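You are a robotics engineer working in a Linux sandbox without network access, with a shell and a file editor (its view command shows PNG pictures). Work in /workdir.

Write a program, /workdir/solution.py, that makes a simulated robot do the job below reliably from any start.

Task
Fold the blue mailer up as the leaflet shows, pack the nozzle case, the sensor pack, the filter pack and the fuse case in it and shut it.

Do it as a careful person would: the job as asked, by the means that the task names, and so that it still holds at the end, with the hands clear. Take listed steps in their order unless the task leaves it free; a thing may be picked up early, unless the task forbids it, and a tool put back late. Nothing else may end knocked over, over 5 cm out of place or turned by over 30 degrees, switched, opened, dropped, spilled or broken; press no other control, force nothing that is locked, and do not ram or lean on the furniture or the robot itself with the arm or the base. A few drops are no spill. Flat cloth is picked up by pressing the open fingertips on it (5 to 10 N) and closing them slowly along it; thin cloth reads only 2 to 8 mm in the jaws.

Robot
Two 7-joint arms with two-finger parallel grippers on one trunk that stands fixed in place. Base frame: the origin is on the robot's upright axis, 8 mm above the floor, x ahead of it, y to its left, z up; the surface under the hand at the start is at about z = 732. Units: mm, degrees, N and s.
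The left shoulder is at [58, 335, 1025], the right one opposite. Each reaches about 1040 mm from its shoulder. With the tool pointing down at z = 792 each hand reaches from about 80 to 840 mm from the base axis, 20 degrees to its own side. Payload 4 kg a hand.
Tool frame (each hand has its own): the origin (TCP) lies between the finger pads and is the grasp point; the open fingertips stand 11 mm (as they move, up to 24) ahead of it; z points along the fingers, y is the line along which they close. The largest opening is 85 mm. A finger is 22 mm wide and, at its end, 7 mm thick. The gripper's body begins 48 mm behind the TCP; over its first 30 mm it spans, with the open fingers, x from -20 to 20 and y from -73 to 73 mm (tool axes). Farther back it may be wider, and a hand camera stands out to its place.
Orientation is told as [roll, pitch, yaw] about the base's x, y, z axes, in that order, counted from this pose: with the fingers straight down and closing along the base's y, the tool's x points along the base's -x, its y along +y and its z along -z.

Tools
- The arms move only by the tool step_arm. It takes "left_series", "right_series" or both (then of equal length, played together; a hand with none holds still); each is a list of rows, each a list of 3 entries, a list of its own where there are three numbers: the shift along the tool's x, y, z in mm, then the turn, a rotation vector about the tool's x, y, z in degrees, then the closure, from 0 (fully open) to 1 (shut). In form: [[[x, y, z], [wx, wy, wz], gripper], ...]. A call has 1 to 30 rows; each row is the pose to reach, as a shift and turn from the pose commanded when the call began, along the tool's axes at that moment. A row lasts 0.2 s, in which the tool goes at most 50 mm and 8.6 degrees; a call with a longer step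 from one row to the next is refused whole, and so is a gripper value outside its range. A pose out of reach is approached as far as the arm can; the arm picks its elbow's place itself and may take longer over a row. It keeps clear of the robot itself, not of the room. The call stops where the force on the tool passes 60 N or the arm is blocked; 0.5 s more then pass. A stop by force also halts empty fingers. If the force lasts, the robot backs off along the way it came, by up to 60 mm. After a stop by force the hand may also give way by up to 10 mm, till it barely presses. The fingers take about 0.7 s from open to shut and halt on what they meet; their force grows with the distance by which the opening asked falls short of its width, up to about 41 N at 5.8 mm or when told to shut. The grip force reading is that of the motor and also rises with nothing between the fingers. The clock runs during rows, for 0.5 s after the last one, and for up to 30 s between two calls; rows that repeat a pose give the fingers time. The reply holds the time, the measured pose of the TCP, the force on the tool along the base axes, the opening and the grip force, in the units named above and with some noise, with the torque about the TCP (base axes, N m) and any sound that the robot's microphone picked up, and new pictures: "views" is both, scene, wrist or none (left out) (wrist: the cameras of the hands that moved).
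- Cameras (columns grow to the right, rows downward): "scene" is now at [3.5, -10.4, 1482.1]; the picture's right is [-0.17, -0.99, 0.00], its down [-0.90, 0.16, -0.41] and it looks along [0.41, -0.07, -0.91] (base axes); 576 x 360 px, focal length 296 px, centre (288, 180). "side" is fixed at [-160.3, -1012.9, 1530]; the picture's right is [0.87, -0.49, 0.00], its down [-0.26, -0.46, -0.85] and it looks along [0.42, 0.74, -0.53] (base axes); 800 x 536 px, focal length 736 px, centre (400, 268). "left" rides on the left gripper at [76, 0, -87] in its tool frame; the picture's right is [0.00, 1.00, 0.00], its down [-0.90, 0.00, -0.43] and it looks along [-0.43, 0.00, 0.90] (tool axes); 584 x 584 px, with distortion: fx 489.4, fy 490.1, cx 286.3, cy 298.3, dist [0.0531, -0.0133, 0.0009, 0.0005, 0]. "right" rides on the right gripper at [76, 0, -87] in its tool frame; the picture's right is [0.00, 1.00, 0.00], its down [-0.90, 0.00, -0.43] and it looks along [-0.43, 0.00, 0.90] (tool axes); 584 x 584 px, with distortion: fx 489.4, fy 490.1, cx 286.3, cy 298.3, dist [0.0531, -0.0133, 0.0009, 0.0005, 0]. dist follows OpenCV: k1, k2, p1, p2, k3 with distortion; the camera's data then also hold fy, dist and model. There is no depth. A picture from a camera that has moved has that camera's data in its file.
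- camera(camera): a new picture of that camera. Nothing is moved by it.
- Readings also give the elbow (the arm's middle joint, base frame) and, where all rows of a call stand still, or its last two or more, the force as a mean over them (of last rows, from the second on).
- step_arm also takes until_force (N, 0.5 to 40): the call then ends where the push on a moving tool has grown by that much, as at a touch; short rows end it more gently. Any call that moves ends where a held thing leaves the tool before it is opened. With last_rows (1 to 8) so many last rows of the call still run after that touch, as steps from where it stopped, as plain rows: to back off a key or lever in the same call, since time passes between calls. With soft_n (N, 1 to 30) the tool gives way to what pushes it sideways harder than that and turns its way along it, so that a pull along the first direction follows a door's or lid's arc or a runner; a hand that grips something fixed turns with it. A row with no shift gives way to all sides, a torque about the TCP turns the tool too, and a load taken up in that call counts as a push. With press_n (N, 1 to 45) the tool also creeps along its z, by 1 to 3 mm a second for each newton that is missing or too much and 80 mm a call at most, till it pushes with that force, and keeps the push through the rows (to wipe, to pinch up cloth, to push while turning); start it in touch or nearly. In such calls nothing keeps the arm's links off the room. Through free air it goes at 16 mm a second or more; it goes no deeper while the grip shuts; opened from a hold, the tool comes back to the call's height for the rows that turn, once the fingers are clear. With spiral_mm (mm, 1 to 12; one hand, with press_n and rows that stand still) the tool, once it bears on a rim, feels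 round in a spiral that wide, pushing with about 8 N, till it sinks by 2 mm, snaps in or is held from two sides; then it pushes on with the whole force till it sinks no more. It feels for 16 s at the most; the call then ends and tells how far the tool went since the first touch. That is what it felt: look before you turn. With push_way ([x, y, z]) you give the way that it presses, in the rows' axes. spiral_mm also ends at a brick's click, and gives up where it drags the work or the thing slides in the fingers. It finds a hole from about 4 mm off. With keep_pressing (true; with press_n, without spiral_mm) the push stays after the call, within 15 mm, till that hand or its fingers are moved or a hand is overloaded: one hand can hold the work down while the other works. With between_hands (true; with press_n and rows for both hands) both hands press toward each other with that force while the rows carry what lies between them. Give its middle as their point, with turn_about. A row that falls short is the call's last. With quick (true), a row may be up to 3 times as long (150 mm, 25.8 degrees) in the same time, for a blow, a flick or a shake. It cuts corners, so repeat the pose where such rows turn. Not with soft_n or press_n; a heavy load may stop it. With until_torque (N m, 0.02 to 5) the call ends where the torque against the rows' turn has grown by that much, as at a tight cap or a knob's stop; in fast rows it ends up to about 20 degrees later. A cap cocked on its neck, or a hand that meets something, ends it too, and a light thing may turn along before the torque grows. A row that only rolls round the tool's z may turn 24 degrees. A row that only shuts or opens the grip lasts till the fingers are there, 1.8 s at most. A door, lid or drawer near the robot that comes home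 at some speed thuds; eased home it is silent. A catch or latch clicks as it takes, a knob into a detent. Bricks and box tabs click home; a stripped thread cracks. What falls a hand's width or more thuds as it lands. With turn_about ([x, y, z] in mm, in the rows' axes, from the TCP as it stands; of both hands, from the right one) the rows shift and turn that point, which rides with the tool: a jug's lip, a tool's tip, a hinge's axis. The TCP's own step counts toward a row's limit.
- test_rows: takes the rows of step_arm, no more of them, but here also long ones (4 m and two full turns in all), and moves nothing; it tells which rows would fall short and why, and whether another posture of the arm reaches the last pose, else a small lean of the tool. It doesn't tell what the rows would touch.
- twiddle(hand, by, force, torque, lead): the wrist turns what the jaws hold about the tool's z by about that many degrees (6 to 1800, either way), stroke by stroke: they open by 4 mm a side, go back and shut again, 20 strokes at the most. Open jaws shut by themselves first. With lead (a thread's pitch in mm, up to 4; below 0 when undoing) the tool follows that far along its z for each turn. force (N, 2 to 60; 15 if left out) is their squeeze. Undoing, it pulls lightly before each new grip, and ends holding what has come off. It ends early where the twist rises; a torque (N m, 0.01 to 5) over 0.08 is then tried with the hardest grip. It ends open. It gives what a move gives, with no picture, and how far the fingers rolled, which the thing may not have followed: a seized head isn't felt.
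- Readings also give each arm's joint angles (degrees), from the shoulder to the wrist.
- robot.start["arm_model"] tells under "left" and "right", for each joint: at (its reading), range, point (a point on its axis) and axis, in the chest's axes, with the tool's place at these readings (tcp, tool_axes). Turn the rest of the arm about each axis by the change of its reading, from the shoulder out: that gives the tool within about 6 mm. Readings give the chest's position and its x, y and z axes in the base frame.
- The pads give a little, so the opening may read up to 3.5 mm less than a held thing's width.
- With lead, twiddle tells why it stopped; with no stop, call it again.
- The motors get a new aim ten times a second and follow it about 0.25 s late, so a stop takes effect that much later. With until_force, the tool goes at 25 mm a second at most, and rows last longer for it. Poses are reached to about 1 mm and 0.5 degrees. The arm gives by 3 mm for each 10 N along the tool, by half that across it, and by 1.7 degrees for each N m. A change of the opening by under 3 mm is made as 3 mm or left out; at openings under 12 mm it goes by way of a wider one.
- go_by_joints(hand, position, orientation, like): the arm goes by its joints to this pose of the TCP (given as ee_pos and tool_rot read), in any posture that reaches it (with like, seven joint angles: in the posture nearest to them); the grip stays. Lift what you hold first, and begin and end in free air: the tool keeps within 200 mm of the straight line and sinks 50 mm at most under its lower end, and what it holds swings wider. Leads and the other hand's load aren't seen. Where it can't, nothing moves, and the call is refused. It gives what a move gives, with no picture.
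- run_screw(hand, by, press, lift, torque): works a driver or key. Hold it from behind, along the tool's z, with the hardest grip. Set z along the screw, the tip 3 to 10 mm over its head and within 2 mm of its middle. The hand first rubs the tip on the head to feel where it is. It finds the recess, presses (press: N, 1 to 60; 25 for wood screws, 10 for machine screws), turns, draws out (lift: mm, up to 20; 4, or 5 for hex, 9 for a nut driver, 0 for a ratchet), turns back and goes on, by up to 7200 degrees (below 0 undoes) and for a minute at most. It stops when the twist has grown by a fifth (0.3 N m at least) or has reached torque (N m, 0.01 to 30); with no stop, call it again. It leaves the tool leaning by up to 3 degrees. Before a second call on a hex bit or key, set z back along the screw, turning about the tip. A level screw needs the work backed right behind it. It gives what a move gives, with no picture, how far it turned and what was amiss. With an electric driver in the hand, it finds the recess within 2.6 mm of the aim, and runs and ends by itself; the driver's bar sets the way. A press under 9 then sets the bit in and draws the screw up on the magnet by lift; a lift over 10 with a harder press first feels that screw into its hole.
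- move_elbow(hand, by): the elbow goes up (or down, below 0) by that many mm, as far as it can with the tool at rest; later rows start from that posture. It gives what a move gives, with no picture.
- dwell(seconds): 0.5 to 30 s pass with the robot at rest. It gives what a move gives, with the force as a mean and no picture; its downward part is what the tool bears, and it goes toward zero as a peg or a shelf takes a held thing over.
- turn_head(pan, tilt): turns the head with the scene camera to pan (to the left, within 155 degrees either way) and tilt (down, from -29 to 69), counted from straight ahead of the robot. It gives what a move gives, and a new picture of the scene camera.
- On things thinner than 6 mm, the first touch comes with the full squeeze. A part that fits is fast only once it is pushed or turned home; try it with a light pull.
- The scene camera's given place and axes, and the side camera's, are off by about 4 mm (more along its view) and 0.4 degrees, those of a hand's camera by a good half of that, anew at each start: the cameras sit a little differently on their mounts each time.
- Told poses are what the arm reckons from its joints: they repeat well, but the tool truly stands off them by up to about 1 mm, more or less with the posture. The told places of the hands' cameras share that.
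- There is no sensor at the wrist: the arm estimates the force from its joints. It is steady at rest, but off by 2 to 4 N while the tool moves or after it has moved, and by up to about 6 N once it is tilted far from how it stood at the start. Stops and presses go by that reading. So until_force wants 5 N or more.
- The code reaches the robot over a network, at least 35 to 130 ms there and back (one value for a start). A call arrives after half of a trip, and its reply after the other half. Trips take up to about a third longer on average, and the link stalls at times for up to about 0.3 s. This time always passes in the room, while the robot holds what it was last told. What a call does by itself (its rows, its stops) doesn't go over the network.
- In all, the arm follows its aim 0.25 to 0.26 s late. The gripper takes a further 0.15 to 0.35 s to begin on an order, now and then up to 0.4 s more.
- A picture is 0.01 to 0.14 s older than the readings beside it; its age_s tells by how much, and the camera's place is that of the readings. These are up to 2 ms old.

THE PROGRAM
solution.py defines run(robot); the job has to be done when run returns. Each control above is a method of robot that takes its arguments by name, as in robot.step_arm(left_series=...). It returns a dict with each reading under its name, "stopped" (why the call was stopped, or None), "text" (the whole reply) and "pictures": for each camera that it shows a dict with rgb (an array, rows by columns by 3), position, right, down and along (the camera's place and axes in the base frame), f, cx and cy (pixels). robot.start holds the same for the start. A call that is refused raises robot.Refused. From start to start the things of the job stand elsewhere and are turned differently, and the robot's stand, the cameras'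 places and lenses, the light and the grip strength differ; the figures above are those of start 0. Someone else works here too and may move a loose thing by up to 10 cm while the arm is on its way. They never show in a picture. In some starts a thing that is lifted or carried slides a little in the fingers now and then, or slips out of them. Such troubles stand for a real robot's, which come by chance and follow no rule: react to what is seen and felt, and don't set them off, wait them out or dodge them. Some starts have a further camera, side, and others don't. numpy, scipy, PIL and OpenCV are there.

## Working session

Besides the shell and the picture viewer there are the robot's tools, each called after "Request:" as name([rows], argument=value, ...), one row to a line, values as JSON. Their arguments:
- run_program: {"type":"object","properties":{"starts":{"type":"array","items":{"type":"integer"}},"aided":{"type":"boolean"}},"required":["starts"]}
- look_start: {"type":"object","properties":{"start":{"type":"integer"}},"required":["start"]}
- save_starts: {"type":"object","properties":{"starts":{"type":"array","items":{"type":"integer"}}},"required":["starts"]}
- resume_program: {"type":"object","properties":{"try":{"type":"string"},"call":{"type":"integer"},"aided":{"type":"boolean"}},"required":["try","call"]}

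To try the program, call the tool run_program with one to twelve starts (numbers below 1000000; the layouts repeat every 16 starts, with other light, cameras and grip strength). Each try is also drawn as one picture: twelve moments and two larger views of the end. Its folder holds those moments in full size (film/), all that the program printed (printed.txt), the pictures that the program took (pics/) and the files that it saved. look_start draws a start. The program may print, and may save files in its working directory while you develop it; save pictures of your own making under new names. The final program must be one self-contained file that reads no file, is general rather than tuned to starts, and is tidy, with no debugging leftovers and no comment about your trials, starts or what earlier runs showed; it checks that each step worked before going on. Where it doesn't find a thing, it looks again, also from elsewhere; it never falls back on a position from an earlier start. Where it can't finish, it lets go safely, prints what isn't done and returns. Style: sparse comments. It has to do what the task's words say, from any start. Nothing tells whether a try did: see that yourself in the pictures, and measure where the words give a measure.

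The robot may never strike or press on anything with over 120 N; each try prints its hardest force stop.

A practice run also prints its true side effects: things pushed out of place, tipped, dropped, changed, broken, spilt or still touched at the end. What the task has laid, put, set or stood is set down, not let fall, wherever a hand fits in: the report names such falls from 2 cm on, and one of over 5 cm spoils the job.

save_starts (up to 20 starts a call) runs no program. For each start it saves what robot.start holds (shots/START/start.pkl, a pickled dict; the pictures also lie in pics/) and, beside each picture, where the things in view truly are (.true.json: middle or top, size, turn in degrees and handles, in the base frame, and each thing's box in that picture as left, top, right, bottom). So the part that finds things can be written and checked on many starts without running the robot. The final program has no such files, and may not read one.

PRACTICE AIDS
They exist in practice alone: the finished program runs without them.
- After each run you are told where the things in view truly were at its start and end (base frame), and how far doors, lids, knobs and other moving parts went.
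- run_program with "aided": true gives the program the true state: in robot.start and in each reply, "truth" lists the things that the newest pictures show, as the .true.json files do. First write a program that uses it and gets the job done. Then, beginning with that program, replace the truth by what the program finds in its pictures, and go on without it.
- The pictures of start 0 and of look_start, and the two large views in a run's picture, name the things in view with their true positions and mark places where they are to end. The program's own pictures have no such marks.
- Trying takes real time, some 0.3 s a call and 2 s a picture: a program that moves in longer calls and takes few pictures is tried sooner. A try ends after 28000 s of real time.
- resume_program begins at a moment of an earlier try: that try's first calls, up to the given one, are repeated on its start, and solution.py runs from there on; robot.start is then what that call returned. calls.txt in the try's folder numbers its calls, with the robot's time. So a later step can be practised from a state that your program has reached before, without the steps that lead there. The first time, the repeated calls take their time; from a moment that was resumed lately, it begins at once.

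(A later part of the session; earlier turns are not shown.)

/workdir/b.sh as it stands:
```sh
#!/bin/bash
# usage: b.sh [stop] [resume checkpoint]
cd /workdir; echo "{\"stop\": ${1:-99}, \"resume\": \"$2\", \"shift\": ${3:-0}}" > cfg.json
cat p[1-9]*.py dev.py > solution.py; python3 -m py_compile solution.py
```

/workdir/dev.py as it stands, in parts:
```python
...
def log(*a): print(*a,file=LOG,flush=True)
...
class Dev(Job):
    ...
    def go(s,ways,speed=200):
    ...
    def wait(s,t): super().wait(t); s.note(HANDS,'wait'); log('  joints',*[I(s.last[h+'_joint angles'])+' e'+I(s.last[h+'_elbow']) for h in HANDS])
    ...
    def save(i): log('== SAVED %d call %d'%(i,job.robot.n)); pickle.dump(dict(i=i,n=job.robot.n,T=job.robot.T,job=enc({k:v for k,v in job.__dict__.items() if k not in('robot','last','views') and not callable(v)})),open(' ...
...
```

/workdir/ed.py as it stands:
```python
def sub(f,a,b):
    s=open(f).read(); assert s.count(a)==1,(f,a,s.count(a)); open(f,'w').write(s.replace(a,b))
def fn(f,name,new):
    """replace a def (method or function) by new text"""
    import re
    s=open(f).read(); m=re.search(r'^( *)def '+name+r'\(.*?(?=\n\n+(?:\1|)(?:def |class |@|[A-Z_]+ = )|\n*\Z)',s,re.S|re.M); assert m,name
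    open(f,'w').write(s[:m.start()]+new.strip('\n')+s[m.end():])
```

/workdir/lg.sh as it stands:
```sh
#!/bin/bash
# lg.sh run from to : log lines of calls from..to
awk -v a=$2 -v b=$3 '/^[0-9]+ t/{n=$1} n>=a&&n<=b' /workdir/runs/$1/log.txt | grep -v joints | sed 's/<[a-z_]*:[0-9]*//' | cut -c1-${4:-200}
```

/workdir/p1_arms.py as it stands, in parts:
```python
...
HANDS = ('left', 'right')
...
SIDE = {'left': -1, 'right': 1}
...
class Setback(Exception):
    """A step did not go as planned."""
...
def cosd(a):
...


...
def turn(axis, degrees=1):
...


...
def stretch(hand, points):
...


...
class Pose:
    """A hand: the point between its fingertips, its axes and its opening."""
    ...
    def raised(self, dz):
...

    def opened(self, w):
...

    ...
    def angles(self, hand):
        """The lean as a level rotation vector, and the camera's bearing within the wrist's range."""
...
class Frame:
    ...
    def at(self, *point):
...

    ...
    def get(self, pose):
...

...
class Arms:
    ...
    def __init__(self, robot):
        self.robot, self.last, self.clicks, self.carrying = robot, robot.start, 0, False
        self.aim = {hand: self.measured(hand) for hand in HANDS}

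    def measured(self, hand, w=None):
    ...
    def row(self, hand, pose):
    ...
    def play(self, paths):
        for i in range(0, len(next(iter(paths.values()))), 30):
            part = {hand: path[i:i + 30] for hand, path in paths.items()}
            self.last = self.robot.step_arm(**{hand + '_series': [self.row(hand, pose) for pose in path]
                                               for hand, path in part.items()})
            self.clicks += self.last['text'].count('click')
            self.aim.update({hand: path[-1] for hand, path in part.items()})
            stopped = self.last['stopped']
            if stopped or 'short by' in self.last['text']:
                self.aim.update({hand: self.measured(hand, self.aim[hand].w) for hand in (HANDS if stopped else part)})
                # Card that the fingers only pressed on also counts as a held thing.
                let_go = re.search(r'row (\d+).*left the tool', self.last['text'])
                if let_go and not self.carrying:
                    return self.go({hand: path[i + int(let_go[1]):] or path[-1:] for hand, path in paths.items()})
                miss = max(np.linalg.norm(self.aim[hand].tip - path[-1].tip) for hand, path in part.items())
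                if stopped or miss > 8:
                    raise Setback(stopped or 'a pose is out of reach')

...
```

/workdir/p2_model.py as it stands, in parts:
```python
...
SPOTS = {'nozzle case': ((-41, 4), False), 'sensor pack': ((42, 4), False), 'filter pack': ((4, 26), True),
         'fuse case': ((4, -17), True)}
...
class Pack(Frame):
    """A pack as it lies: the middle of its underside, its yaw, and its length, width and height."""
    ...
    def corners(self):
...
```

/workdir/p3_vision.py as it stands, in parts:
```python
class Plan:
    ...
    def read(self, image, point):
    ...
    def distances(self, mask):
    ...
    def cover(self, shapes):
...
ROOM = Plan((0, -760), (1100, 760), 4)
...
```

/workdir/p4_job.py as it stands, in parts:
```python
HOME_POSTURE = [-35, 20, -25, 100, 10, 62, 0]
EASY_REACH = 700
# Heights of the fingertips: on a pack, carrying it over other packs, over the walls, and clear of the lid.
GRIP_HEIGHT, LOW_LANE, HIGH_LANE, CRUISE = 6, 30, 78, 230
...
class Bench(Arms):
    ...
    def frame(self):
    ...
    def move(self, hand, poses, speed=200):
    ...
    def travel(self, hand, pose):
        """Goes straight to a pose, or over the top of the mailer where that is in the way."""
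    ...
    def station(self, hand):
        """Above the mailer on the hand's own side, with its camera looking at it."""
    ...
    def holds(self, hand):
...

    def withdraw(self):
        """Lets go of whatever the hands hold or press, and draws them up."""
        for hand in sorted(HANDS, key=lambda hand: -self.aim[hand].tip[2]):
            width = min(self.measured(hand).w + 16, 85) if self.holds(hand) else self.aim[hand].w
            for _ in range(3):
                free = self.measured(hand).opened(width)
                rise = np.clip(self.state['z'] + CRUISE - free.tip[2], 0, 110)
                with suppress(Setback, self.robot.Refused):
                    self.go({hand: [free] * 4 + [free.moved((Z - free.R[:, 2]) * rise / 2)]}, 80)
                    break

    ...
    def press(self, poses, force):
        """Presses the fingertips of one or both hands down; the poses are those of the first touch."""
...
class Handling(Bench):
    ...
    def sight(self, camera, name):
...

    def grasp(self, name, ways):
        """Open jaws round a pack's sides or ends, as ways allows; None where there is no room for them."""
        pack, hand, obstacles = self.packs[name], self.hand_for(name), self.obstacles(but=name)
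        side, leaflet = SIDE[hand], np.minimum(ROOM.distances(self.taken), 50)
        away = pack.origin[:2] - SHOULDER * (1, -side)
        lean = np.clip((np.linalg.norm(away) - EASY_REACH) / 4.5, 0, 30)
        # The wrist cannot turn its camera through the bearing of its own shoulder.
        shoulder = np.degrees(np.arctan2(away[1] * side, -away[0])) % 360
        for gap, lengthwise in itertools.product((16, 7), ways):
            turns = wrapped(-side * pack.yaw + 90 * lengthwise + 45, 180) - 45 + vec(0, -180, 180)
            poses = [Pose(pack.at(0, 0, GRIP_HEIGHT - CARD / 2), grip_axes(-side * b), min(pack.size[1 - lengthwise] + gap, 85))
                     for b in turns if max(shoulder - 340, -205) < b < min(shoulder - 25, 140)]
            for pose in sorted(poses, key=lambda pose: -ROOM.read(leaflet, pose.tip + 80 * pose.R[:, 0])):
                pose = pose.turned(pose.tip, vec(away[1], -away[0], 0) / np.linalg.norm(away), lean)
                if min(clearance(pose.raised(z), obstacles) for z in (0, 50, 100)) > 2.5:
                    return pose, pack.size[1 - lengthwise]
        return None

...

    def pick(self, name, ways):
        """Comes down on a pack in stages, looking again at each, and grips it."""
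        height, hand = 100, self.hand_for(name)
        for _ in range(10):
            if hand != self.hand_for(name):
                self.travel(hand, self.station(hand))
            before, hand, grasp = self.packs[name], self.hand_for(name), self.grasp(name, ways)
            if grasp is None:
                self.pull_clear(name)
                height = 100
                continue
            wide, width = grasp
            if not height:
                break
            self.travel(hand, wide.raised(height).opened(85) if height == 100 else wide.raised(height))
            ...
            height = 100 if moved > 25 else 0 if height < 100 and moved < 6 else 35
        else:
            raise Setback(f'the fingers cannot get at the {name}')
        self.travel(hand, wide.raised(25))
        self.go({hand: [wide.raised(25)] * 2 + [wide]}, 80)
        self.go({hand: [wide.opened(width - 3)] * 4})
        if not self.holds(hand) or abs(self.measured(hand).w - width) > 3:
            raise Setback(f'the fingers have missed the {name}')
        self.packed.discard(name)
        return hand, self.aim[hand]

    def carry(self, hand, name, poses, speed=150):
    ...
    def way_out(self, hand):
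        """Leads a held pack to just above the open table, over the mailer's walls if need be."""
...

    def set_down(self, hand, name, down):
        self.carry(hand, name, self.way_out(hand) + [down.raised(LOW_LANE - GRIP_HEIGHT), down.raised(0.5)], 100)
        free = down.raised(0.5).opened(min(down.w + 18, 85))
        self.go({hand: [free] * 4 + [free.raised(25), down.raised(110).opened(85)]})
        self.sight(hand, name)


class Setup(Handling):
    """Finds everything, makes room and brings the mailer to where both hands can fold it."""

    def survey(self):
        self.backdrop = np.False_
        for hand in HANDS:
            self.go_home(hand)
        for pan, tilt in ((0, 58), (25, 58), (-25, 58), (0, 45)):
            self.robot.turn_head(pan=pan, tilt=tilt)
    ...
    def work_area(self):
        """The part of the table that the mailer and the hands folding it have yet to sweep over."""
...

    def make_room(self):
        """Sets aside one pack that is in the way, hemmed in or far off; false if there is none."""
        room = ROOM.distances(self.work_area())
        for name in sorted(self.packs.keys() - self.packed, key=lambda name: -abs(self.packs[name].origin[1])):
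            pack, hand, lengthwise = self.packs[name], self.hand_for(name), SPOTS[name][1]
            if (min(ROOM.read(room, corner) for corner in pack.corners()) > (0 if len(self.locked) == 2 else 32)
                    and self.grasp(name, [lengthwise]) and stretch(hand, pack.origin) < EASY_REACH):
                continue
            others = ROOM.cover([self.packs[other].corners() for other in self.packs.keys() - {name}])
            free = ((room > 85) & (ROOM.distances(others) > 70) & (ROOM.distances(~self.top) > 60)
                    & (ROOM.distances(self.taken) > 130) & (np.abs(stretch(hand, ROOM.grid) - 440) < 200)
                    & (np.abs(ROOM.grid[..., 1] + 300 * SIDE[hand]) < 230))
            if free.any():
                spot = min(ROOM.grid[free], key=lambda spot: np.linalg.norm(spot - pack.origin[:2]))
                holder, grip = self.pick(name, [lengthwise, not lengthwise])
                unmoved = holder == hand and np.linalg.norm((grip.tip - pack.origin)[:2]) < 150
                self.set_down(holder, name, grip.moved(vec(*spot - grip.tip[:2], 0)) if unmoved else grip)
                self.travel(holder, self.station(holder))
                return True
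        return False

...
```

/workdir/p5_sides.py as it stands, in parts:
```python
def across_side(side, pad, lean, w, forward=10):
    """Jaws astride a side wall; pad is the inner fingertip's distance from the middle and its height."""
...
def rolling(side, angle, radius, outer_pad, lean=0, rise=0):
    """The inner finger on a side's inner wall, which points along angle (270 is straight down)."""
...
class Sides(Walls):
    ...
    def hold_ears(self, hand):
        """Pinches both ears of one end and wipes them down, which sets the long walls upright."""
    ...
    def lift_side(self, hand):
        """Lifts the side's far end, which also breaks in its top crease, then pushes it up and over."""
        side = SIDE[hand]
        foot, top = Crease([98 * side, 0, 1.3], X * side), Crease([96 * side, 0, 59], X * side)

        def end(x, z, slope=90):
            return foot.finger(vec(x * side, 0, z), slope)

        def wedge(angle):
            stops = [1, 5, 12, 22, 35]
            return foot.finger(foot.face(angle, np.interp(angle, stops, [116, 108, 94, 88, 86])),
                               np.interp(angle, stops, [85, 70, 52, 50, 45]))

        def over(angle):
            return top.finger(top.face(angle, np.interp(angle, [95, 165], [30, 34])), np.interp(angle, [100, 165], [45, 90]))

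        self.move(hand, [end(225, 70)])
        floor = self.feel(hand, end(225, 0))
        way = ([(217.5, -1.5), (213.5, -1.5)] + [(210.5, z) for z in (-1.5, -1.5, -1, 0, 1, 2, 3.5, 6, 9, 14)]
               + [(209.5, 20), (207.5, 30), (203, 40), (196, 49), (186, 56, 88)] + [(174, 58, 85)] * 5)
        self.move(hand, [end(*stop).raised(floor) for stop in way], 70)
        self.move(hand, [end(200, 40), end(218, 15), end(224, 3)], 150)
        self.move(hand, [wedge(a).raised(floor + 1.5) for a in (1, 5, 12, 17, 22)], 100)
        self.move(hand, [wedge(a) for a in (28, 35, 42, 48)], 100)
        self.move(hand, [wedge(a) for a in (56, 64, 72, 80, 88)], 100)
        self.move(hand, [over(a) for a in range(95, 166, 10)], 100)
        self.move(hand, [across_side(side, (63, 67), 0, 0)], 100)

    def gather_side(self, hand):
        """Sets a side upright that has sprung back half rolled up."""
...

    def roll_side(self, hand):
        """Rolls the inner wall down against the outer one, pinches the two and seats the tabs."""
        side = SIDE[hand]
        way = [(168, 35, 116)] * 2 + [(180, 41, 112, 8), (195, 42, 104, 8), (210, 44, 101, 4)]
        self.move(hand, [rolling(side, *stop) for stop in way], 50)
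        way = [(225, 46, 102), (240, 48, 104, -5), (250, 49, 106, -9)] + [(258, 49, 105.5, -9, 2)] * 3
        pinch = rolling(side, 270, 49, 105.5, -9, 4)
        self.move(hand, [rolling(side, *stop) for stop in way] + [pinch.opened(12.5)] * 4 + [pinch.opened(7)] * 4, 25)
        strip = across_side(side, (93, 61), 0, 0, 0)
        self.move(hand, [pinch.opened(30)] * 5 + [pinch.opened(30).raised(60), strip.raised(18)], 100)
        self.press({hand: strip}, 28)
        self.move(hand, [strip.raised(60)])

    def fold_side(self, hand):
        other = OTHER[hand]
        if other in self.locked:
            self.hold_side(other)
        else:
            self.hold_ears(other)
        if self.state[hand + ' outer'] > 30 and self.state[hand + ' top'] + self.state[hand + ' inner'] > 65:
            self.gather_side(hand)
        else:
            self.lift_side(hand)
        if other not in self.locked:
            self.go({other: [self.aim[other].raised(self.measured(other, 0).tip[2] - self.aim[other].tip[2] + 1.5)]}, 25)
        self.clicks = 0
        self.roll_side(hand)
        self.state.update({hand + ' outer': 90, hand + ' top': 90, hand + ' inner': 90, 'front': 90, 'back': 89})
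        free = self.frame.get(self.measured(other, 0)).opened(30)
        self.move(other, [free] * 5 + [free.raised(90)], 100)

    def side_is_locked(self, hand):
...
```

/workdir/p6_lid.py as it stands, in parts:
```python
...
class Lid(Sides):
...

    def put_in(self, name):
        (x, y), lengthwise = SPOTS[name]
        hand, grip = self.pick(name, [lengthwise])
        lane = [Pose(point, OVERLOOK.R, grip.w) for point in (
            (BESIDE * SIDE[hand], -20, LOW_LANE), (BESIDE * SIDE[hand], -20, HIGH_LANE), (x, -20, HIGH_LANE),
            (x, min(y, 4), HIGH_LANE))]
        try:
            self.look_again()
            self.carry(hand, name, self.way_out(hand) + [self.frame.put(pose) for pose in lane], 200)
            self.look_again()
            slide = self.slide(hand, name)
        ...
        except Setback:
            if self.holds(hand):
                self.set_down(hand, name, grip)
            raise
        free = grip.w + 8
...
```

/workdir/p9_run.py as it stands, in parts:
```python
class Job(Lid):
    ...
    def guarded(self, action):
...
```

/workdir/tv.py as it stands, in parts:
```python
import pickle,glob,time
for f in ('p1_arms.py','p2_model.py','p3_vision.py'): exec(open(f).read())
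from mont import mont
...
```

```bash
cd /workdir && cat > exp.py <<'E'
hand,other,side='left','right',-1
s.hold_ears(other); s.lift_side(hand)
s.go({other: [s.aim[other].raised(s.measured(other, 0).tip[2] - s.aim[other].tip[2] + 1.5)]}, 25)
save(50)
way = [(168, 35, 116)] * 2 + [(180, 41, 112, 8), (195, 42, 104, 8), (210, 44, 101, 4)]
s.move(hand, [rolling(side, *stop) for stop in way], 50)
for stop in [(225, 46, 102), (240, 48, 104, -5), (250, 49, 106, -9)] + [(258, 49, 105.5, -9, 2)]:
    s.move(hand,[rolling(side,*stop)],25)
pinch = rolling(side, 270, 49, 105.5, -9, 4)
s.move(hand, [pinch.opened(12.5)] * 4,25)
s.move(hand, [pinch.opened(7)] * 4, 25)
for z in (3,6,9,12): s.move(hand,[pinch.opened(7).raised(-z)],25)
s.move(hand, [pinch.opened(30).raised(-5)] * 5 + [pinch.opened(30).raised(60)], 100)
E
./b.sh 10 runs/063_start0/cp5.pkl; cat > l3.sh <<'E'
#!/bin/bash
R=${1:-$(ls runs | tail -1)}
./lg.sh $R ${2:-0} ${3:-9999} 200 | grep -v -E "LOOK|SEE|approach|play:|feel|stand_by" | sed -E 's/ (lid|flap|[RL]fe|[RL]be)=[-0-9]+//g; s/; the commanded.*//'
E
chmod +x l3.sh
```

```text
(no output)
```

Request:
resume_program(try="063_start0", call=187, aided=true)

```text
start 0: the program ran to its end; ended at 354 s after 34 calls; force stops 0; side effects: spares mailer right front ear is still touched; spares mailer right back ear is still touched; picture: runs/064_start0/film.png
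truly, at the start (base frame, mm): blue mailer middle [467.0, 47.0, 733.0], turned 112.0 degrees; nozzle case middle [592.0, 216.0, 740.0], turned -11.0 degrees; blue mailer inside top [463.0, 45.0, 735.0], turned 112.0 degrees; sensor pack middle [393.0, 386.0, 740.0], turned 128.0 degrees; filter pack middle [273.0, -236.0, 740.0], turned 61.0 degrees; fuse case middle [281.0, -355.0, 740.0], turned 57.0 degrees; blue mailer left inner wall middle [540.0, -129.0, 733.0], turned to 0.0 degrees (shut 90.0, open 0.0); blue mailer right front ear middle [499.0, 190.0, 733.0], turned to -0.0 degrees (shut 90.0, open 0.0); blue mailer left wall top middle [528.0, -100.0, 733.0], turned to 0.0 degrees (shut 90.0, open 0.0); blue mailer left outer wall middle [515.0, -70.0, 733.0], turned to -0.0 degrees (shut 90.0, open 0.0); blue mailer left back ear middle [435.0, -96.0, 733.0], turned to 0.0 degrees (shut 90.0, open 0.0); blue mailer right inner wall middle [394.0, 223.0, 733.0], turned to 0.0 degrees (shut 90.0, open 0.0); blue mailer right wall top middle [406.0, 194.0, 733.0], turned to 0.0 degrees (shut 90.0, open 0.0); blue mailer right outer wall middle [418.0, 164.0, 733.0], turned to -0.0 degrees (shut 90.0, open 0.0); blue mailer left front ear middle [590.0, -32.0, 733.0], turned to -0.0 degrees (shut 90.0, open 0.0); blue mailer left lid wing middle [352.0, -117.0, 733.0], turned to 0.0 degrees (shut 90.0, open 0.0)
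truly, at the end (base frame, mm): blue mailer middle [444.0, -1.0, 734.0], turned -90.0 degrees; nozzle case middle [628.0, 282.0, 740.0], turned -11.0 degrees; blue mailer inside top [448.0, -1.0, 735.0], turned -90.0 degrees; sensor pack middle [393.0, 386.0, 740.0], turned 128.0 degrees; filter pack middle [273.0, -236.0, 740.0], turned 61.0 degrees; fuse case middle [281.0, -355.0, 740.0], turned 57.0 degrees; blue mailer right back ear middle [475.0, -96.0, 761.0], turned to 90.2 degrees (shut 90.0, open 0.0); blue mailer right front ear middle [413.0, -95.0, 761.0], turned to 90.1 degrees (shut 90.0, open 0.0); blue mailer left wall top middle [445.0, 94.0, 791.0], turned to 76.6 degrees (shut 90.0, open 0.0); blue mailer right outer wall middle [443.0, -128.0, 734.0], turned to 0.3 degrees (shut 90.0, open 0.0); blue mailer left inner wall middle [445.0, 91.0, 764.0], turned to 102.5 degrees (shut 90.0, open 0.0); blue mailer left outer wall middle [445.0, 98.0, 762.0], turned to 89.7 degrees (shut 90.0, open 0.0); blue mailer right wall top middle [443.0, -160.0, 734.0], turned to 0.0 degrees (shut 90.0, open 0.0); blue mailer left front ear middle [414.0, 95.0, 760.0], turned to 89.5 degrees (shut 90.0, open 0.0); blue mailer left back ear middle [476.0, 94.0, 760.0], turned to 89.5 degrees (shut 90.0, open 0.0); blue mailer left lid wing middle [530.0, 107.0, 838.0], turned to 0.1 degrees (shut 90.0, open 0.0)
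truly, parts that move: blue mailer left inner wall turns from 90 (shut) to 0 (open) degrees: 0 at the start, 0 to 105.8 on the way, 102.5 at the end; blue mailer right front ear turns from 90 (shut) to 0 (open) degrees: -0 at the start, -20.4 to 161.7 on the way, 90.1 at the end; blue mailer left wall top turns from 90 (shut) to 0 (open) degrees: 0 at the start, 0 to 92.4 on the way, 76.6 at the end; blue mailer left outer wall turns from 90 (shut) to 0 (open) degrees: -0 at the start, -0 to 90.5 on the way, 89.7 at the end; blue mailer left back ear turns from 90 (shut) to 0 (open) degrees: 0 at the start, -58.6 to 160.3 on the way, 89.5 at the end; blue mailer right inner wall turns from 90 (shut) to 0 (open) degrees: 0 at the start, 0 to 0 on the way, -0 at the end; blue mailer right wall top turns from 90 (shut) to 0 (open) degrees: 0 at the start, 0 to 0 on the way, 0 at the end; blue mailer right outer wall turns from 90 (shut) to 0 (open) degrees: -0 at the start, -0 to 0.3 on the way, 0.3 at the end
```

```bash
cd /workdir && ./l3.sh "" 208
```

```text
208 t334 lift_side:26 |l -63.5,1.1,68.1 w0.0 F-0,0,0 M0,-0 y0 Li=16 Lo=89 Lt=68
209 t336 <module>:2 |r 95.8,-0.4,4.4 w3.2 F-3,0,-0 M0,-0 y-1 Li=16 Lo=90 Lt=69
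== SAVED 50 call 209
210 t338 <module>:5 |l -78.0,2.1,38.7 w46.0 F-0,-0,2 M0,-0 y-1 Li=52 Lo=90 Lt=71
211 t340 <module>:7 |l -80.7,2.0,28.6 w43.2 F1,1,2 M0,-0 y0 Li=64 Lo=89 Lt=73
212 t343 <module>:7 |l -86.3,1.2,20.6 w36.5 F1,-0,0 M-1,-1 y0 Li=67 Lo=88 Lt=85
213 t344 <module>:7 |l -90.0,1.1,17.1 w31.5 F1,-1,2 M-1,-1 y0 Li=68 Lo=90 Lt=92
214 t345 <module>:7 |l -93.1,1.6,17.3 w24.0 F-1,-1,4 M-1,-0 y-1 Li=94 Lo=90 Lt=75
215 t347 <module>:9 |l -97.7,1.1,17.1 w14.8 F-1,1,3 M-1,-1 y0 Li=106 Lo=90 Lt=74
216 t348 <module>:10 |l -97.1,1.4,17.4 w13.5 F-0,0,4 M-1,-0 y-1 Li=106 Lo=90 Lt=74
217 t349 <module>:11 |l -96.9,1.8,16.5 w13.5 F-1,1,6 M0,-0 y-1 Li=106 Lo=90 Lt=75
218 t350 <module>:11 |l -96.7,2.4,16.5 w14.0 F-1,0,12 M0,-0 y-1 Li=105 Lo=90 Lt=75
219 t350 <module>:11 |l -96.6,2.4,16.3 w14.0 F-2,-2,18 M0,-0 y-1 Li=105 Lo=90 Lt=75
220 t351 <module>:11 |l -96.6,2.5,16.2 w14.0 F-3,-2,27 M0,-0 y-1 Li=105 Lo=90 Lt=76
221 t354 <module>:12 |l -98.4,1.0,75.6 w30.5 F-1,1,-1 M0,-1 y0 Li=102 Lo=90 Lt=77
```

```bash
cd /workdir && cat > exp.py <<'E'
hand,other,side='left','right',-1
s.hold_ears(other); s.lift_side(hand)
s.go({other: [s.aim[other].raised(s.measured(other, 0).tip[2] - s.aim[other].tip[2] + 1.5)]}, 25)
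way = [(168, 35, 116)] * 2 + [(180, 41, 112, 8), (195, 42, 104, 8), (210, 44, 101, 4)]
s.move(hand, [rolling(side, *stop) for stop in way], 50)
way=[(225, 46, 102), (240, 48, 104, -5), (250, 49, 106, -9)] + [(258, 49, 105.5, -9, 2)]*3
pinch = rolling(side, 270, 49, 105.5, -9, 4)
s.move(hand, [rolling(side, *stop) for stop in way]+[pinch.opened(12.5)] * 4,25)
s.wait(2)
for z in (3,6,9,12,15,18): s.move(hand,[pinch.opened(12.5).raised(-z)],25); log('  grip',s.last['left_grasp_force'])
m=s.frame.get(s.measured(hand)).tip[2]-pinch.tip[2]
s.move(hand,[pinch.opened(12.5).raised(m-2)],25)
s.move(hand, [pinch.opened(30).raised(m-2)] * 5 + [pinch.opened(30).raised(60)], 100)
E
./b.sh 10 runs/063_start0/cp5.pkl
```

```text
(no output)
```

Request:
resume_program(try="063_start0", call=187, aided=true)

```text
start 0: the program ran to its end; ended at 354 s after 33 calls; force stops 0; side effects: spares mailer right front ear is still touched; spares mailer right back ear is still touched; picture: runs/065_start0/film.png
truly, at the start (base frame, mm): blue mailer middle [467.0, 47.0, 733.0], turned 112.0 degrees; nozzle case middle [592.0, 216.0, 740.0], turned -11.0 degrees; blue mailer inside top [463.0, 45.0, 735.0], turned 112.0 degrees; sensor pack middle [393.0, 386.0, 740.0], turned 128.0 degrees; filter pack middle [273.0, -236.0, 740.0], turned 61.0 degrees; fuse case middle [281.0, -355.0, 740.0], turned 57.0 degrees; blue mailer left inner wall middle [540.0, -129.0, 733.0], turned to 0.0 degrees (shut 90.0, open 0.0); blue mailer right front ear middle [499.0, 190.0, 733.0], turned to -0.0 degrees (shut 90.0, open 0.0); blue mailer left wall top middle [528.0, -100.0, 733.0], turned to 0.0 degrees (shut 90.0, open 0.0); blue mailer left outer wall middle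 [515.0, -70.0, 733.0], turned to -0.0 degrees (shut 90.0, open 0.0); blue mailer left back ear middle [435.0, -96.0, 733.0], turned to 0.0 degrees (shut 90.0, open 0.0); blue mailer right inner wall middle [394.0, 223.0, 733.0], turned to 0.0 degrees (shut 90.0, open 0.0); blue mailer right wall top middle [406.0, 194.0, 733.0], turned to 0.0 degrees (shut 90.0, open 0.0); blue mailer right outer wall middle [418.0, 164.0, 733.0], turned to -0.0 degrees (shut 90.0, open 0.0); blue mailer left front ear middle [590.0, -32.0, 733.0], turned to -0.0 degrees (shut 90.0, open 0.0); blue mailer left lid wing middle [352.0, -117.0, 733.0], turned to 0.0 degrees (shut 90.0, open 0.0)
truly, at the end (base frame, mm): blue mailer middle [445.0, -1.0, 734.0], turned -90.0 degrees; nozzle case middle [628.0, 282.0, 740.0], turned -11.0 degrees; blue mailer inside top [449.0, -1.0, 735.0], turned -90.0 degrees; sensor pack middle [393.0, 386.0, 740.0], turned 128.0 degrees; filter pack middle [273.0, -236.0, 740.0], turned 61.0 degrees; fuse case middle [281.0, -355.0, 740.0], turned 57.0 degrees; blue mailer right back ear middle [475.0, -96.0, 761.0], turned to 90.7 degrees (shut 90.0, open 0.0); blue mailer right front ear middle [413.0, -95.0, 761.0], turned to 90.7 degrees (shut 90.0, open 0.0); blue mailer left wall top middle [445.0, 94.0, 792.0], turned to 79.5 degrees (shut 90.0, open 0.0); blue mailer right outer wall middle [444.0, -128.0, 734.0], turned to 0.4 degrees (shut 90.0, open 0.0); blue mailer left inner wall middle [445.0, 90.0, 764.0], turned to 99.7 degrees (shut 90.0, open 0.0); blue mailer left outer wall middle [445.0, 98.0, 763.0], turned to 89.6 degrees (shut 90.0, open 0.0); blue mailer right wall top middle [444.0, -160.0, 734.0], turned to 0.0 degrees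 (shut 90.0, open 0.0); blue mailer left front ear middle [414.0, 94.0, 761.0], turned to 89.5 degrees (shut 90.0, open 0.0); blue mailer left back ear middle [476.0, 94.0, 761.0], turned to 89.5 degrees (shut 90.0, open 0.0); blue mailer left lid wing middle [530.0, 107.0, 839.0], turned to 0.1 degrees (shut 90.0, open 0.0)
truly, parts that move: blue mailer left inner wall turns from 90 (shut) to 0 (open) degrees: 0 at the start, 0 to 104 on the way, 99.7 at the end; blue mailer right front ear turns from 90 (shut) to 0 (open) degrees: -0 at the start, -0 to 91.7 on the way, 90.7 at the end; blue mailer left wall top turns from 90 (shut) to 0 (open) degrees: 0 at the start, 0 to 85.7 on the way, 79.5 at the end; blue mailer left outer wall turns from 90 (shut) to 0 (open) degrees: -0 at the start, -0 to 90.5 on the way, 89.6 at the end; blue mailer left back ear turns from 90 (shut) to 0 (open) degrees: 0 at the start, 0 to 91.1 on the way, 89.5 at the end; blue mailer right inner wall turns from 90 (shut) to 0 (open) degrees: 0 at the start, 0 to 0 on the way, -0 at the end; blue mailer right wall top turns from 90 (shut) to 0 (open) degrees: 0 at the start, 0 to 0 on the way, 0 at the end; blue mailer right outer wall turns from 90 (shut) to 0 (open) degrees: -0 at the start, -0 to 0.4 on the way, 0.4 at the end
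```

```bash
cd /workdir && ./l3.sh "" 210
```

```text
210 t338 <module>:4 |l -78.8,1.6,37.5 w44.0 F-0,0,1 M-0,-0 y0 Li=37 Lo=90 Lt=86
211 t342 <module>:7 |l -97.0,1.9,18.2 w15.5 F0,1,6 M-0,-0 y-1 Li=104 Lo=90 Lt=76
212 t344 wait |l -97.1,1.8,18.1 w15.5 F0,1,5 |r 95.3,0.2,4.0 w3.2 F-1,-1,-1 M-0,-0 y-1 Li=103 Lo=90 Lt=77
213 t346 <module>:9 |l -97.0,1.8,17.9 w15.2 F-0,-2,11 M-0,-0 y-1 Li=101 Lo=90 Lt=79
  grip 12.8
    >> 214 heard: click, click
214 t347 <module>:9 |l -97.1,1.8,17.4 w15.2 F-1,-4,16 M-0,-0 y-1 Li=101 Lo=90 Lt=80
  grip 12.9
215 t348 <module>:9 |l -96.9,2.4,15.6 w15.2 F-1,-3,17 M-0,-0 y-1 Li=101 Lo=90 Lt=80
  grip 13.7
216 t348 <module>:9 |l -97.1,2.6,12.9 w15.2 F-2,-3,17 M-0,-0 y-1 Li=101 Lo=90 Lt=80
  grip 13.3
217 t349 <module>:9 |l -97.2,3.3,9.8 w15.2 F-2,-3,18 M-0,-0 y-1 Li=101 Lo=90 Lt=80
  grip 13.0
218 t350 <module>:9 |l -97.2,3.4,8.0 w15.2 F-3,-1,20 M-0,-0 y-1 Li=101 Lo=90 Lt=80
  grip 13.0
219 t351 <module>:11 |l -97.2,3.3,7.9 w15.2 F-0,1,8 M-0,-0 y0 Li=101 Lo=90 Lt=80
220 t354 <module>:12 |l -98.1,1.2,75.7 w29.5 F-0,1,-1 M-0,-0 y0 Li=100 Lo=90 Lt=80
```

```bash
cd /workdir && python3 - <<'E'
from ed import *
fn('p5_sides.py','roll_side','''
    def roll_side(self, hand):
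        """Rolls the inner wall against the outer one, wipes it down in a light pinch and seats the tabs."""
        side, self.clicks = SIDE[hand], 0
        self.move(hand, [rolling(side, 195, 42, 104, 8), rolling(side, 210, 44, 101, 4)], 50)
        self.move(hand, [rolling(side, *stop) for stop in ((225, 46, 102), (240, 48, 104, -5), (250, 49, 106, -9))], 25)
        self.wait(2)
        pinch = rolling(side, 270, 49, 105.5, -9, 3.5)
        self.move(hand, [rolling(side, 258, 49, 105.5, -9, 2)] * 3 + [pinch.opened(12.5)] * 5, 25)
        for w, depth in ((12.5, 10), (9.4, 17)):
            if not self.clicks:
                self.move(hand, [self.at(hand).opened(w)] * 3 + [pinch.opened(w).raised(-depth)], 15)
        free, strip = pinch.opened(30).raised(-6), across_side(side, (93, 61), 0, 0, 0)
        self.move(hand, [free] * 5 + [free.raised(66), strip.raised(18)], 100)
        self.press({hand: strip}, 28)
        self.move(hand, [strip.raised(60)])
''')
sub('p5_sides.py','''        self.move(hand, [across_side(side, (63, 67), 0, 0)], 100)
''','''        self.move(hand, [across_side(side, (63, 67), 0, 0)], 100)
        self.move(hand, [rolling(side, 168, 35, 116)] * 2 + [rolling(side, 180, 41, 112, 8)], 50)
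''')
sub('p5_sides.py','''        self.clicks = 0
        self.roll_side''','''        self.roll_side''')

sub('p1_arms.py',"self.clicks, self.carrying = robot, robot.start, 0, False","self.clicks, self.carrier = robot, robot.start, 0, None")
sub('p1_arms.py',"not self.carrying","not self.carrier")
sub('p4_job.py',"EASY_REACH = 700","NEAR_REACH, FAR_REACH = 272, 700")
sub('p4_job.py',"""        lean = np.clip((np.linalg.norm(away) - EASY_REACH) / 4.5, 0, 30)
""","""        lean = np.interp(np.linalg.norm(away), [NEAR_REACH - 135, NEAR_REACH, FAR_REACH, FAR_REACH + 135], [-27, 0, 0, 30])
""")
sub('p4_job.py',"""        self.packed.discard(name)
        return hand, self.aim[hand]""","""        self.packed.discard(name)
        self.carrier = hand
        return hand, self.aim[hand]""")
sub('p4_job.py','''    def pick(self, name, ways):''','''    def pick(self, name):''')
sub('p4_job.py','''self.grasp(name, ways)''','''self.grasp(name)''')
sub('p4_job.py','''    def grasp(self, name, ways):
        """Open jaws round a pack's sides or ends, as ways allows; None where there is no room for them."""''','''    def grasp(self, name):
        """Open jaws round a pack, if they fit then as it is to be packed, and its width between them."""''')
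sub('p4_job.py','''for gap, lengthwise in itertools.product((16, 7), ways):''','''for lengthwise, gap in itertools.product((SPOTS[name][1], not SPOTS[name][1]), (16, 7)):''')
fn('p4_job.py','carry','''
    def carry(self, name, poses, speed=150):
        hand = self.carrier
        try:
            self.go({hand: poses}, speed)
        finally:
            self.packs[name] = Pack([*self.aim[hand].tip[:2], self.state['z']], self.packs[name].yaw, self.packs[name].size)
            if not self.holds(hand):
                self.carrier = None
        if not self.carrier:
            raise Setback(f'the {name} has slipped out of the fingers')
''')
s=open('p4_job.py').read()
a=s.index('    def set_down'); b=s.index('class Setup')
open('p4_job.py','w').write(s[:a].rstrip('\n')+'\n\n\n'+s[b:])
fn('p4_job.py','make_room','''
    def set_aside(self, name, grip):
        """Sets the held pack down on the nearest free spot that is easy to reach."""
        hand, others = self.carrier, [self.packs[other].corners() for other in self.packs.keys() - {name}]
        margins = [ROOM.distances(self.work_area()) - 85, ROOM.distances(ROOM.cover(others)) - 75,
                   3 * (ROOM.distances(~self.top) - 60), ROOM.distances(self.taken) - 130,
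                   170 - np.abs(stretch(hand, ROOM.grid) - 470), 230 - np.abs(ROOM.grid[..., 1] + 300 * SIDE[hand])]
        cost = np.linalg.norm(ROOM.grid - grip.tip[:2], axis=2) - 30 * np.minimum(margins, 0).sum(0)
        spot, bearing = ROOM.grid.reshape(-1, 2)[cost.argmin()], grip.angles(hand)[2]
        down = Pose([*spot, self.state['z'] + GRIP_HEIGHT + 1], turn(Z, np.clip(bearing, -105, 105) - bearing) @ grip.R, grip.w)
        self.carry(name, self.way_out(hand) + [down.raised(LOW_LANE - GRIP_HEIGHT), down], 100)
        self.carrier, free = None, down.opened(min(down.w + 18, 85))
        self.go({hand: [free] * 4 + [free.raised(25), down.raised(110).opened(85)]})
        self.sight(hand, name)

    def make_room(self):
        """Sets aside one pack that is in the way; false if there is none."""
        room = ROOM.distances(self.work_area())
        for name in sorted(self.packs.keys() - self.packed, key=lambda name: -abs(self.packs[name].origin[1])):
            if min(ROOM.read(room, corner) for corner in self.packs[name].corners()) < (1 if len(self.locked) == 2 else 32):
                hand, grip = self.pick(name)
                self.set_aside(name, grip)
                self.travel(hand, self.station(hand))
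                return True
        return False
''')
sub('p4_job.py','''    def withdraw(self):
        """Lets go of whatever the hands hold or press, and draws them up."""
''','''    def lower_pack(self, hand):
        aim = self.aim[hand]
        rows = [self.row(hand, aim.raised(z)) for z in np.linspace(0, self.state['z'] + GRIP_HEIGHT - aim.tip[2], 10)]
        self.last = self.robot.step_arm(**{hand + '_series': rows}, until_force=8)
        self.aim[hand], self.carrier = self.measured(hand, aim.w), None

    def withdraw(self):
        """Lets go of whatever the hands hold or press, and draws them up."""
        if self.carrier:
            self.lower_pack(self.carrier)
''')
sub('p6_lid.py','''        hand, grip = self.pick(name, [lengthwise])
''','''        hand, grip = self.pick_squarely(name)
''')
sub('p6_lid.py','''    def put_in(self, name):''','''    def pick_squarely(self, name):
        """Grips a pack as it is to go into the box, setting it down elsewhere first if it lies awkwardly."""
        for _ in range(3):
            hand, grip = self.pick(name)
            if -grip.R[2, 2] > cosd(2) and abs(grip.w - self.packs[name].size[1 - SPOTS[name][1]]) < 5:
                return hand, grip
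            self.set_aside(name, grip)
        raise Setback(f'the {name} cannot be gripped squarely')

    def put_in(self, name):''')
s=open('p6_lid.py').read().replace('self.carry(hand, name,','self.carry(name,').replace('''            if self.holds(hand):
                self.set_down(hand, name, grip)''','''            if self.carrier:
                self.set_aside(name, grip)''')
open('p6_lid.py','w').write(s)
E
python3 lint.py | grep -v "unused local"
cat > exp.py <<'E'
s.aim={h:s.measured(h,85) for h in HANDS}; s.robot.n=224
log(s.side_is_locked('left'))
s.guarded(lambda: s.fold_side('left')); log(s.side_is_locked('left'))
E
./b.sh 10 runs/063_start0/cp5.pkl
```

```text
unused globals set()
undefined self. set()
unused attrs set()
long 20 lines 1502
```

Request:
resume_program(try="063_start0", call=224, aided=true)

```text
start 0: the program ran to its end; ended at 420 s after 35 calls; force stops 0; side effects: none; picture: runs/066_start0/film.png
truly, at the start (base frame, mm): blue mailer middle [467.0, 47.0, 733.0], turned 112.0 degrees; nozzle case middle [592.0, 216.0, 740.0], turned -11.0 degrees; blue mailer inside top [463.0, 45.0, 735.0], turned 112.0 degrees; sensor pack middle [393.0, 386.0, 740.0], turned 128.0 degrees; filter pack middle [273.0, -236.0, 740.0], turned 61.0 degrees; fuse case middle [281.0, -355.0, 740.0], turned 57.0 degrees; blue mailer left inner wall middle [540.0, -129.0, 733.0], turned to 0.0 degrees (shut 90.0, open 0.0); blue mailer right front ear middle [499.0, 190.0, 733.0], turned to -0.0 degrees (shut 90.0, open 0.0); blue mailer left wall top middle [528.0, -100.0, 733.0], turned to 0.0 degrees (shut 90.0, open 0.0); blue mailer left outer wall middle [515.0, -70.0, 733.0], turned to -0.0 degrees (shut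 90.0, open 0.0); blue mailer left back ear middle [435.0, -96.0, 733.0], turned to 0.0 degrees (shut 90.0, open 0.0); blue mailer right inner wall middle [394.0, 223.0, 733.0], turned to 0.0 degrees (shut 90.0, open 0.0); blue mailer right wall top middle [406.0, 194.0, 733.0], turned to 0.0 degrees (shut 90.0, open 0.0); blue mailer right outer wall middle [418.0, 164.0, 733.0], turned to -0.0 degrees (shut 90.0, open 0.0); blue mailer left front ear middle [590.0, -32.0, 733.0], turned to -0.0 degrees (shut 90.0, open 0.0); blue mailer left lid wing middle [352.0, -117.0, 733.0], turned to 0.0 degrees (shut 90.0, open 0.0)
truly, at the end (base frame, mm): blue mailer middle [444.0, 0.0, 733.0], turned -90.0 degrees; nozzle case middle [628.0, 282.0, 740.0], turned -11.0 degrees; blue mailer inside top [448.0, 0.0, 735.0], turned -90.0 degrees; sensor pack middle [393.0, 386.0, 740.0], turned 128.0 degrees; filter pack middle [273.0, -236.0, 740.0], turned 61.0 degrees; fuse case middle [281.0, -355.0, 740.0], turned 57.0 degrees; blue mailer right lid wing middle [541.0, -109.0, 834.0], turned to 0.1 degrees (shut 90.0, open 0.0); blue mailer left lid wing middle [543.0, 107.0, 834.0], turned to 0.1 degrees (shut 90.0, open 0.0); blue mailer left inner wall middle [445.0, 108.0, 794.0], turned to 67.8 degrees (shut 90.0, open 0.0); blue mailer left wall top middle [445.0, 134.0, 781.0], turned to 41.3 degrees (shut 90.0, open 0.0); blue mailer left front ear middle [410.0, 95.0, 763.0], turned to 90.9 degrees (shut 90.0, open 0.0); blue mailer left outer wall middle [445.0, 116.0, 756.0], turned to 51.0 degrees (shut 90.0, open 0.0); blue mailer right front ear middle [408.0, -95.0, 763.0], turned to 89.7 degrees (shut 90.0, open 0.0); blue mailer right back ear middle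 [478.0, -95.0, 763.0], turned to 89.7 degrees (shut 90.0, open 0.0); blue mailer left back ear middle [479.0, 94.0, 763.0], turned to 91.1 degrees (shut 90.0, open 0.0); blue mailer tuck flap middle [591.0, -1.0, 895.0], turned to 1.0 degrees (shut 90.0, open 0.0)
truly, parts that move: blue mailer left inner wall turns from 90 (shut) to 0 (open) degrees: 0 at the start, 0 to 114.8 on the way, 67.8 at the end; blue mailer right front ear turns from 90 (shut) to 0 (open) degrees: -0 at the start, -0 to 91.7 on the way, 89.7 at the end; blue mailer left wall top turns from 90 (shut) to 0 (open) degrees: 0 at the start, 0 to 72.9 on the way, 41.3 at the end; blue mailer left outer wall turns from 90 (shut) to 0 (open) degrees: -0 at the start, -0 to 90.4 on the way, 51 at the end; blue mailer left back ear turns from 90 (shut) to 0 (open) degrees: 0 at the start, 0 to 91.2 on the way, 91.1 at the end; blue mailer right inner wall turns from 90 (shut) to 0 (open) degrees: 0 at the start, 0 to 0 on the way, -0 at the end; blue mailer right wall top turns from 90 (shut) to 0 (open) degrees: 0 at the start, 0 to 0 on the way, 0 at the end; blue mailer right outer wall turns from 90 (shut) to 0 (open) degrees: -0 at the start, -0 to 1.4 on the way, 0.7 at the end
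```

```bash
cd /workdir && ./l3.sh "" 229
```

```text
232 t377 hold_ears:5 |r 95.6,-1.3,17.4 w3.2 F-1,-1,0 M-1,-0 y-0 back=84 front=84 Li=62 Ro=1
233 t378 press:2 |r 95.6,-1.3,17.4 w3.2 F-1,-1,0 M-1,-0 y-0 back=84 front=84 Li=62 Ro=1
234 t379 press:6 |r 95.2,-0.6,9.1 w3.2 F2,-4,24 M-1,-0 y-0 back=92 front=92 Ro=1
235 t380 press:6 |r 95.1,-0.6,9.0 w3.2 F3,-6,33 M-1,-0 y-0 back=92 front=92 Ro=1
239 t384 gather_side:11 |l -124.0,-0.4,45.8 w41.5 F-2,-2,9 M-1,-0 y-1 Li=72 Lo=48 Lt=50 Ro=1
240 t386 gather_side:12 |l -81.4,-0.4,56.3 w55.2 F-0,-2,-0 M-1,-0 y-1 Li=64 Lo=81 Lt=42 Ro=1
241 t388 fold_side:11 |r 95.4,-1.0,9.3 w3.2 F1,0,1 M0,-0 y-1 Li=65 Lo=80 Lt=43 Ro=1
242 t389 roll_side:3 |l -79.1,0.1,40.2 w45.5 F-2,0,1 M1,-0 y-1 Li=82 Lo=85 Lt=43 Ro=1
    >> 243 stopped in row 6 (left hand): the held thing left the tool
244 t392 roll_side:4 |l -90.4,0.0,18.5 w32.0 F-1,-0,-2 M0,-0 y-1 Li=101 Lo=89 Lt=60 Ro=1
245 t394 wait |l -90.3,0.2,18.4 w32.0 F-1,0,-2 |r 95.2,-1.1,9.5 w2.8 F-1,3,-0 M0,-0 y-1 Li=100 Lo=89 Lt=60 Ro=1
246 t396 roll_side:7 |l -97.4,0.2,16.9 w14.5 F-1,1,-1 M-1,-0 y-1 Li=115 Lo=90 Lt=65 Ro=1
247 t399 roll_side:10 |l -97.0,1.0,12.8 w14.8 F-3,-1,11 M0,-0 y-1 Li=115 Lo=90 Lt=65 Ro=1
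248 t401 roll_side:10 |l -96.7,1.0,12.2 w14.5 F-5,-5,24 M0,-0 y-1 Li=115 Lo=90 Lt=65 Ro=1
249 t404 roll_side:12 |l -92.9,-0.1,79.2 w0.0 F0,0,-1 M-1,-0 y0 Li=68 Lo=52 Lt=41 Ro=1
250 t405 press:2 |l -92.7,0.2,66.1 w0.0 F-1,1,-1 M-1,-0 y0 Li=72 Lo=52 Lt=43 Ro=1
251 t406 press:6 |l -92.4,-0.0,59.7 w0.0 F-3,-4,19 M-1,-0 y0 Li=78 Lo=51 Lt=44 Ro=1
252 t407 press:6 |l -92.3,-0.0,59.5 w0.0 F-4,-6,25 M-1,-0 y0 Li=80 Lo=51 Lt=42 Ro=1
253 t408 roll_side:14 |l -92.6,-0.1,121.1 w0.0 F0,-1,-1 M-1,-0 y0 back=92 front=92 Li=68 Lt=41 Ro=1
254 t411 fold_side:15 |r 94.9,-0.9,99.8 w30.0 F-1,-1,-2 M-1,-0 y0 Li=68 Lo=51 Lt=41 Ro=1
False
```

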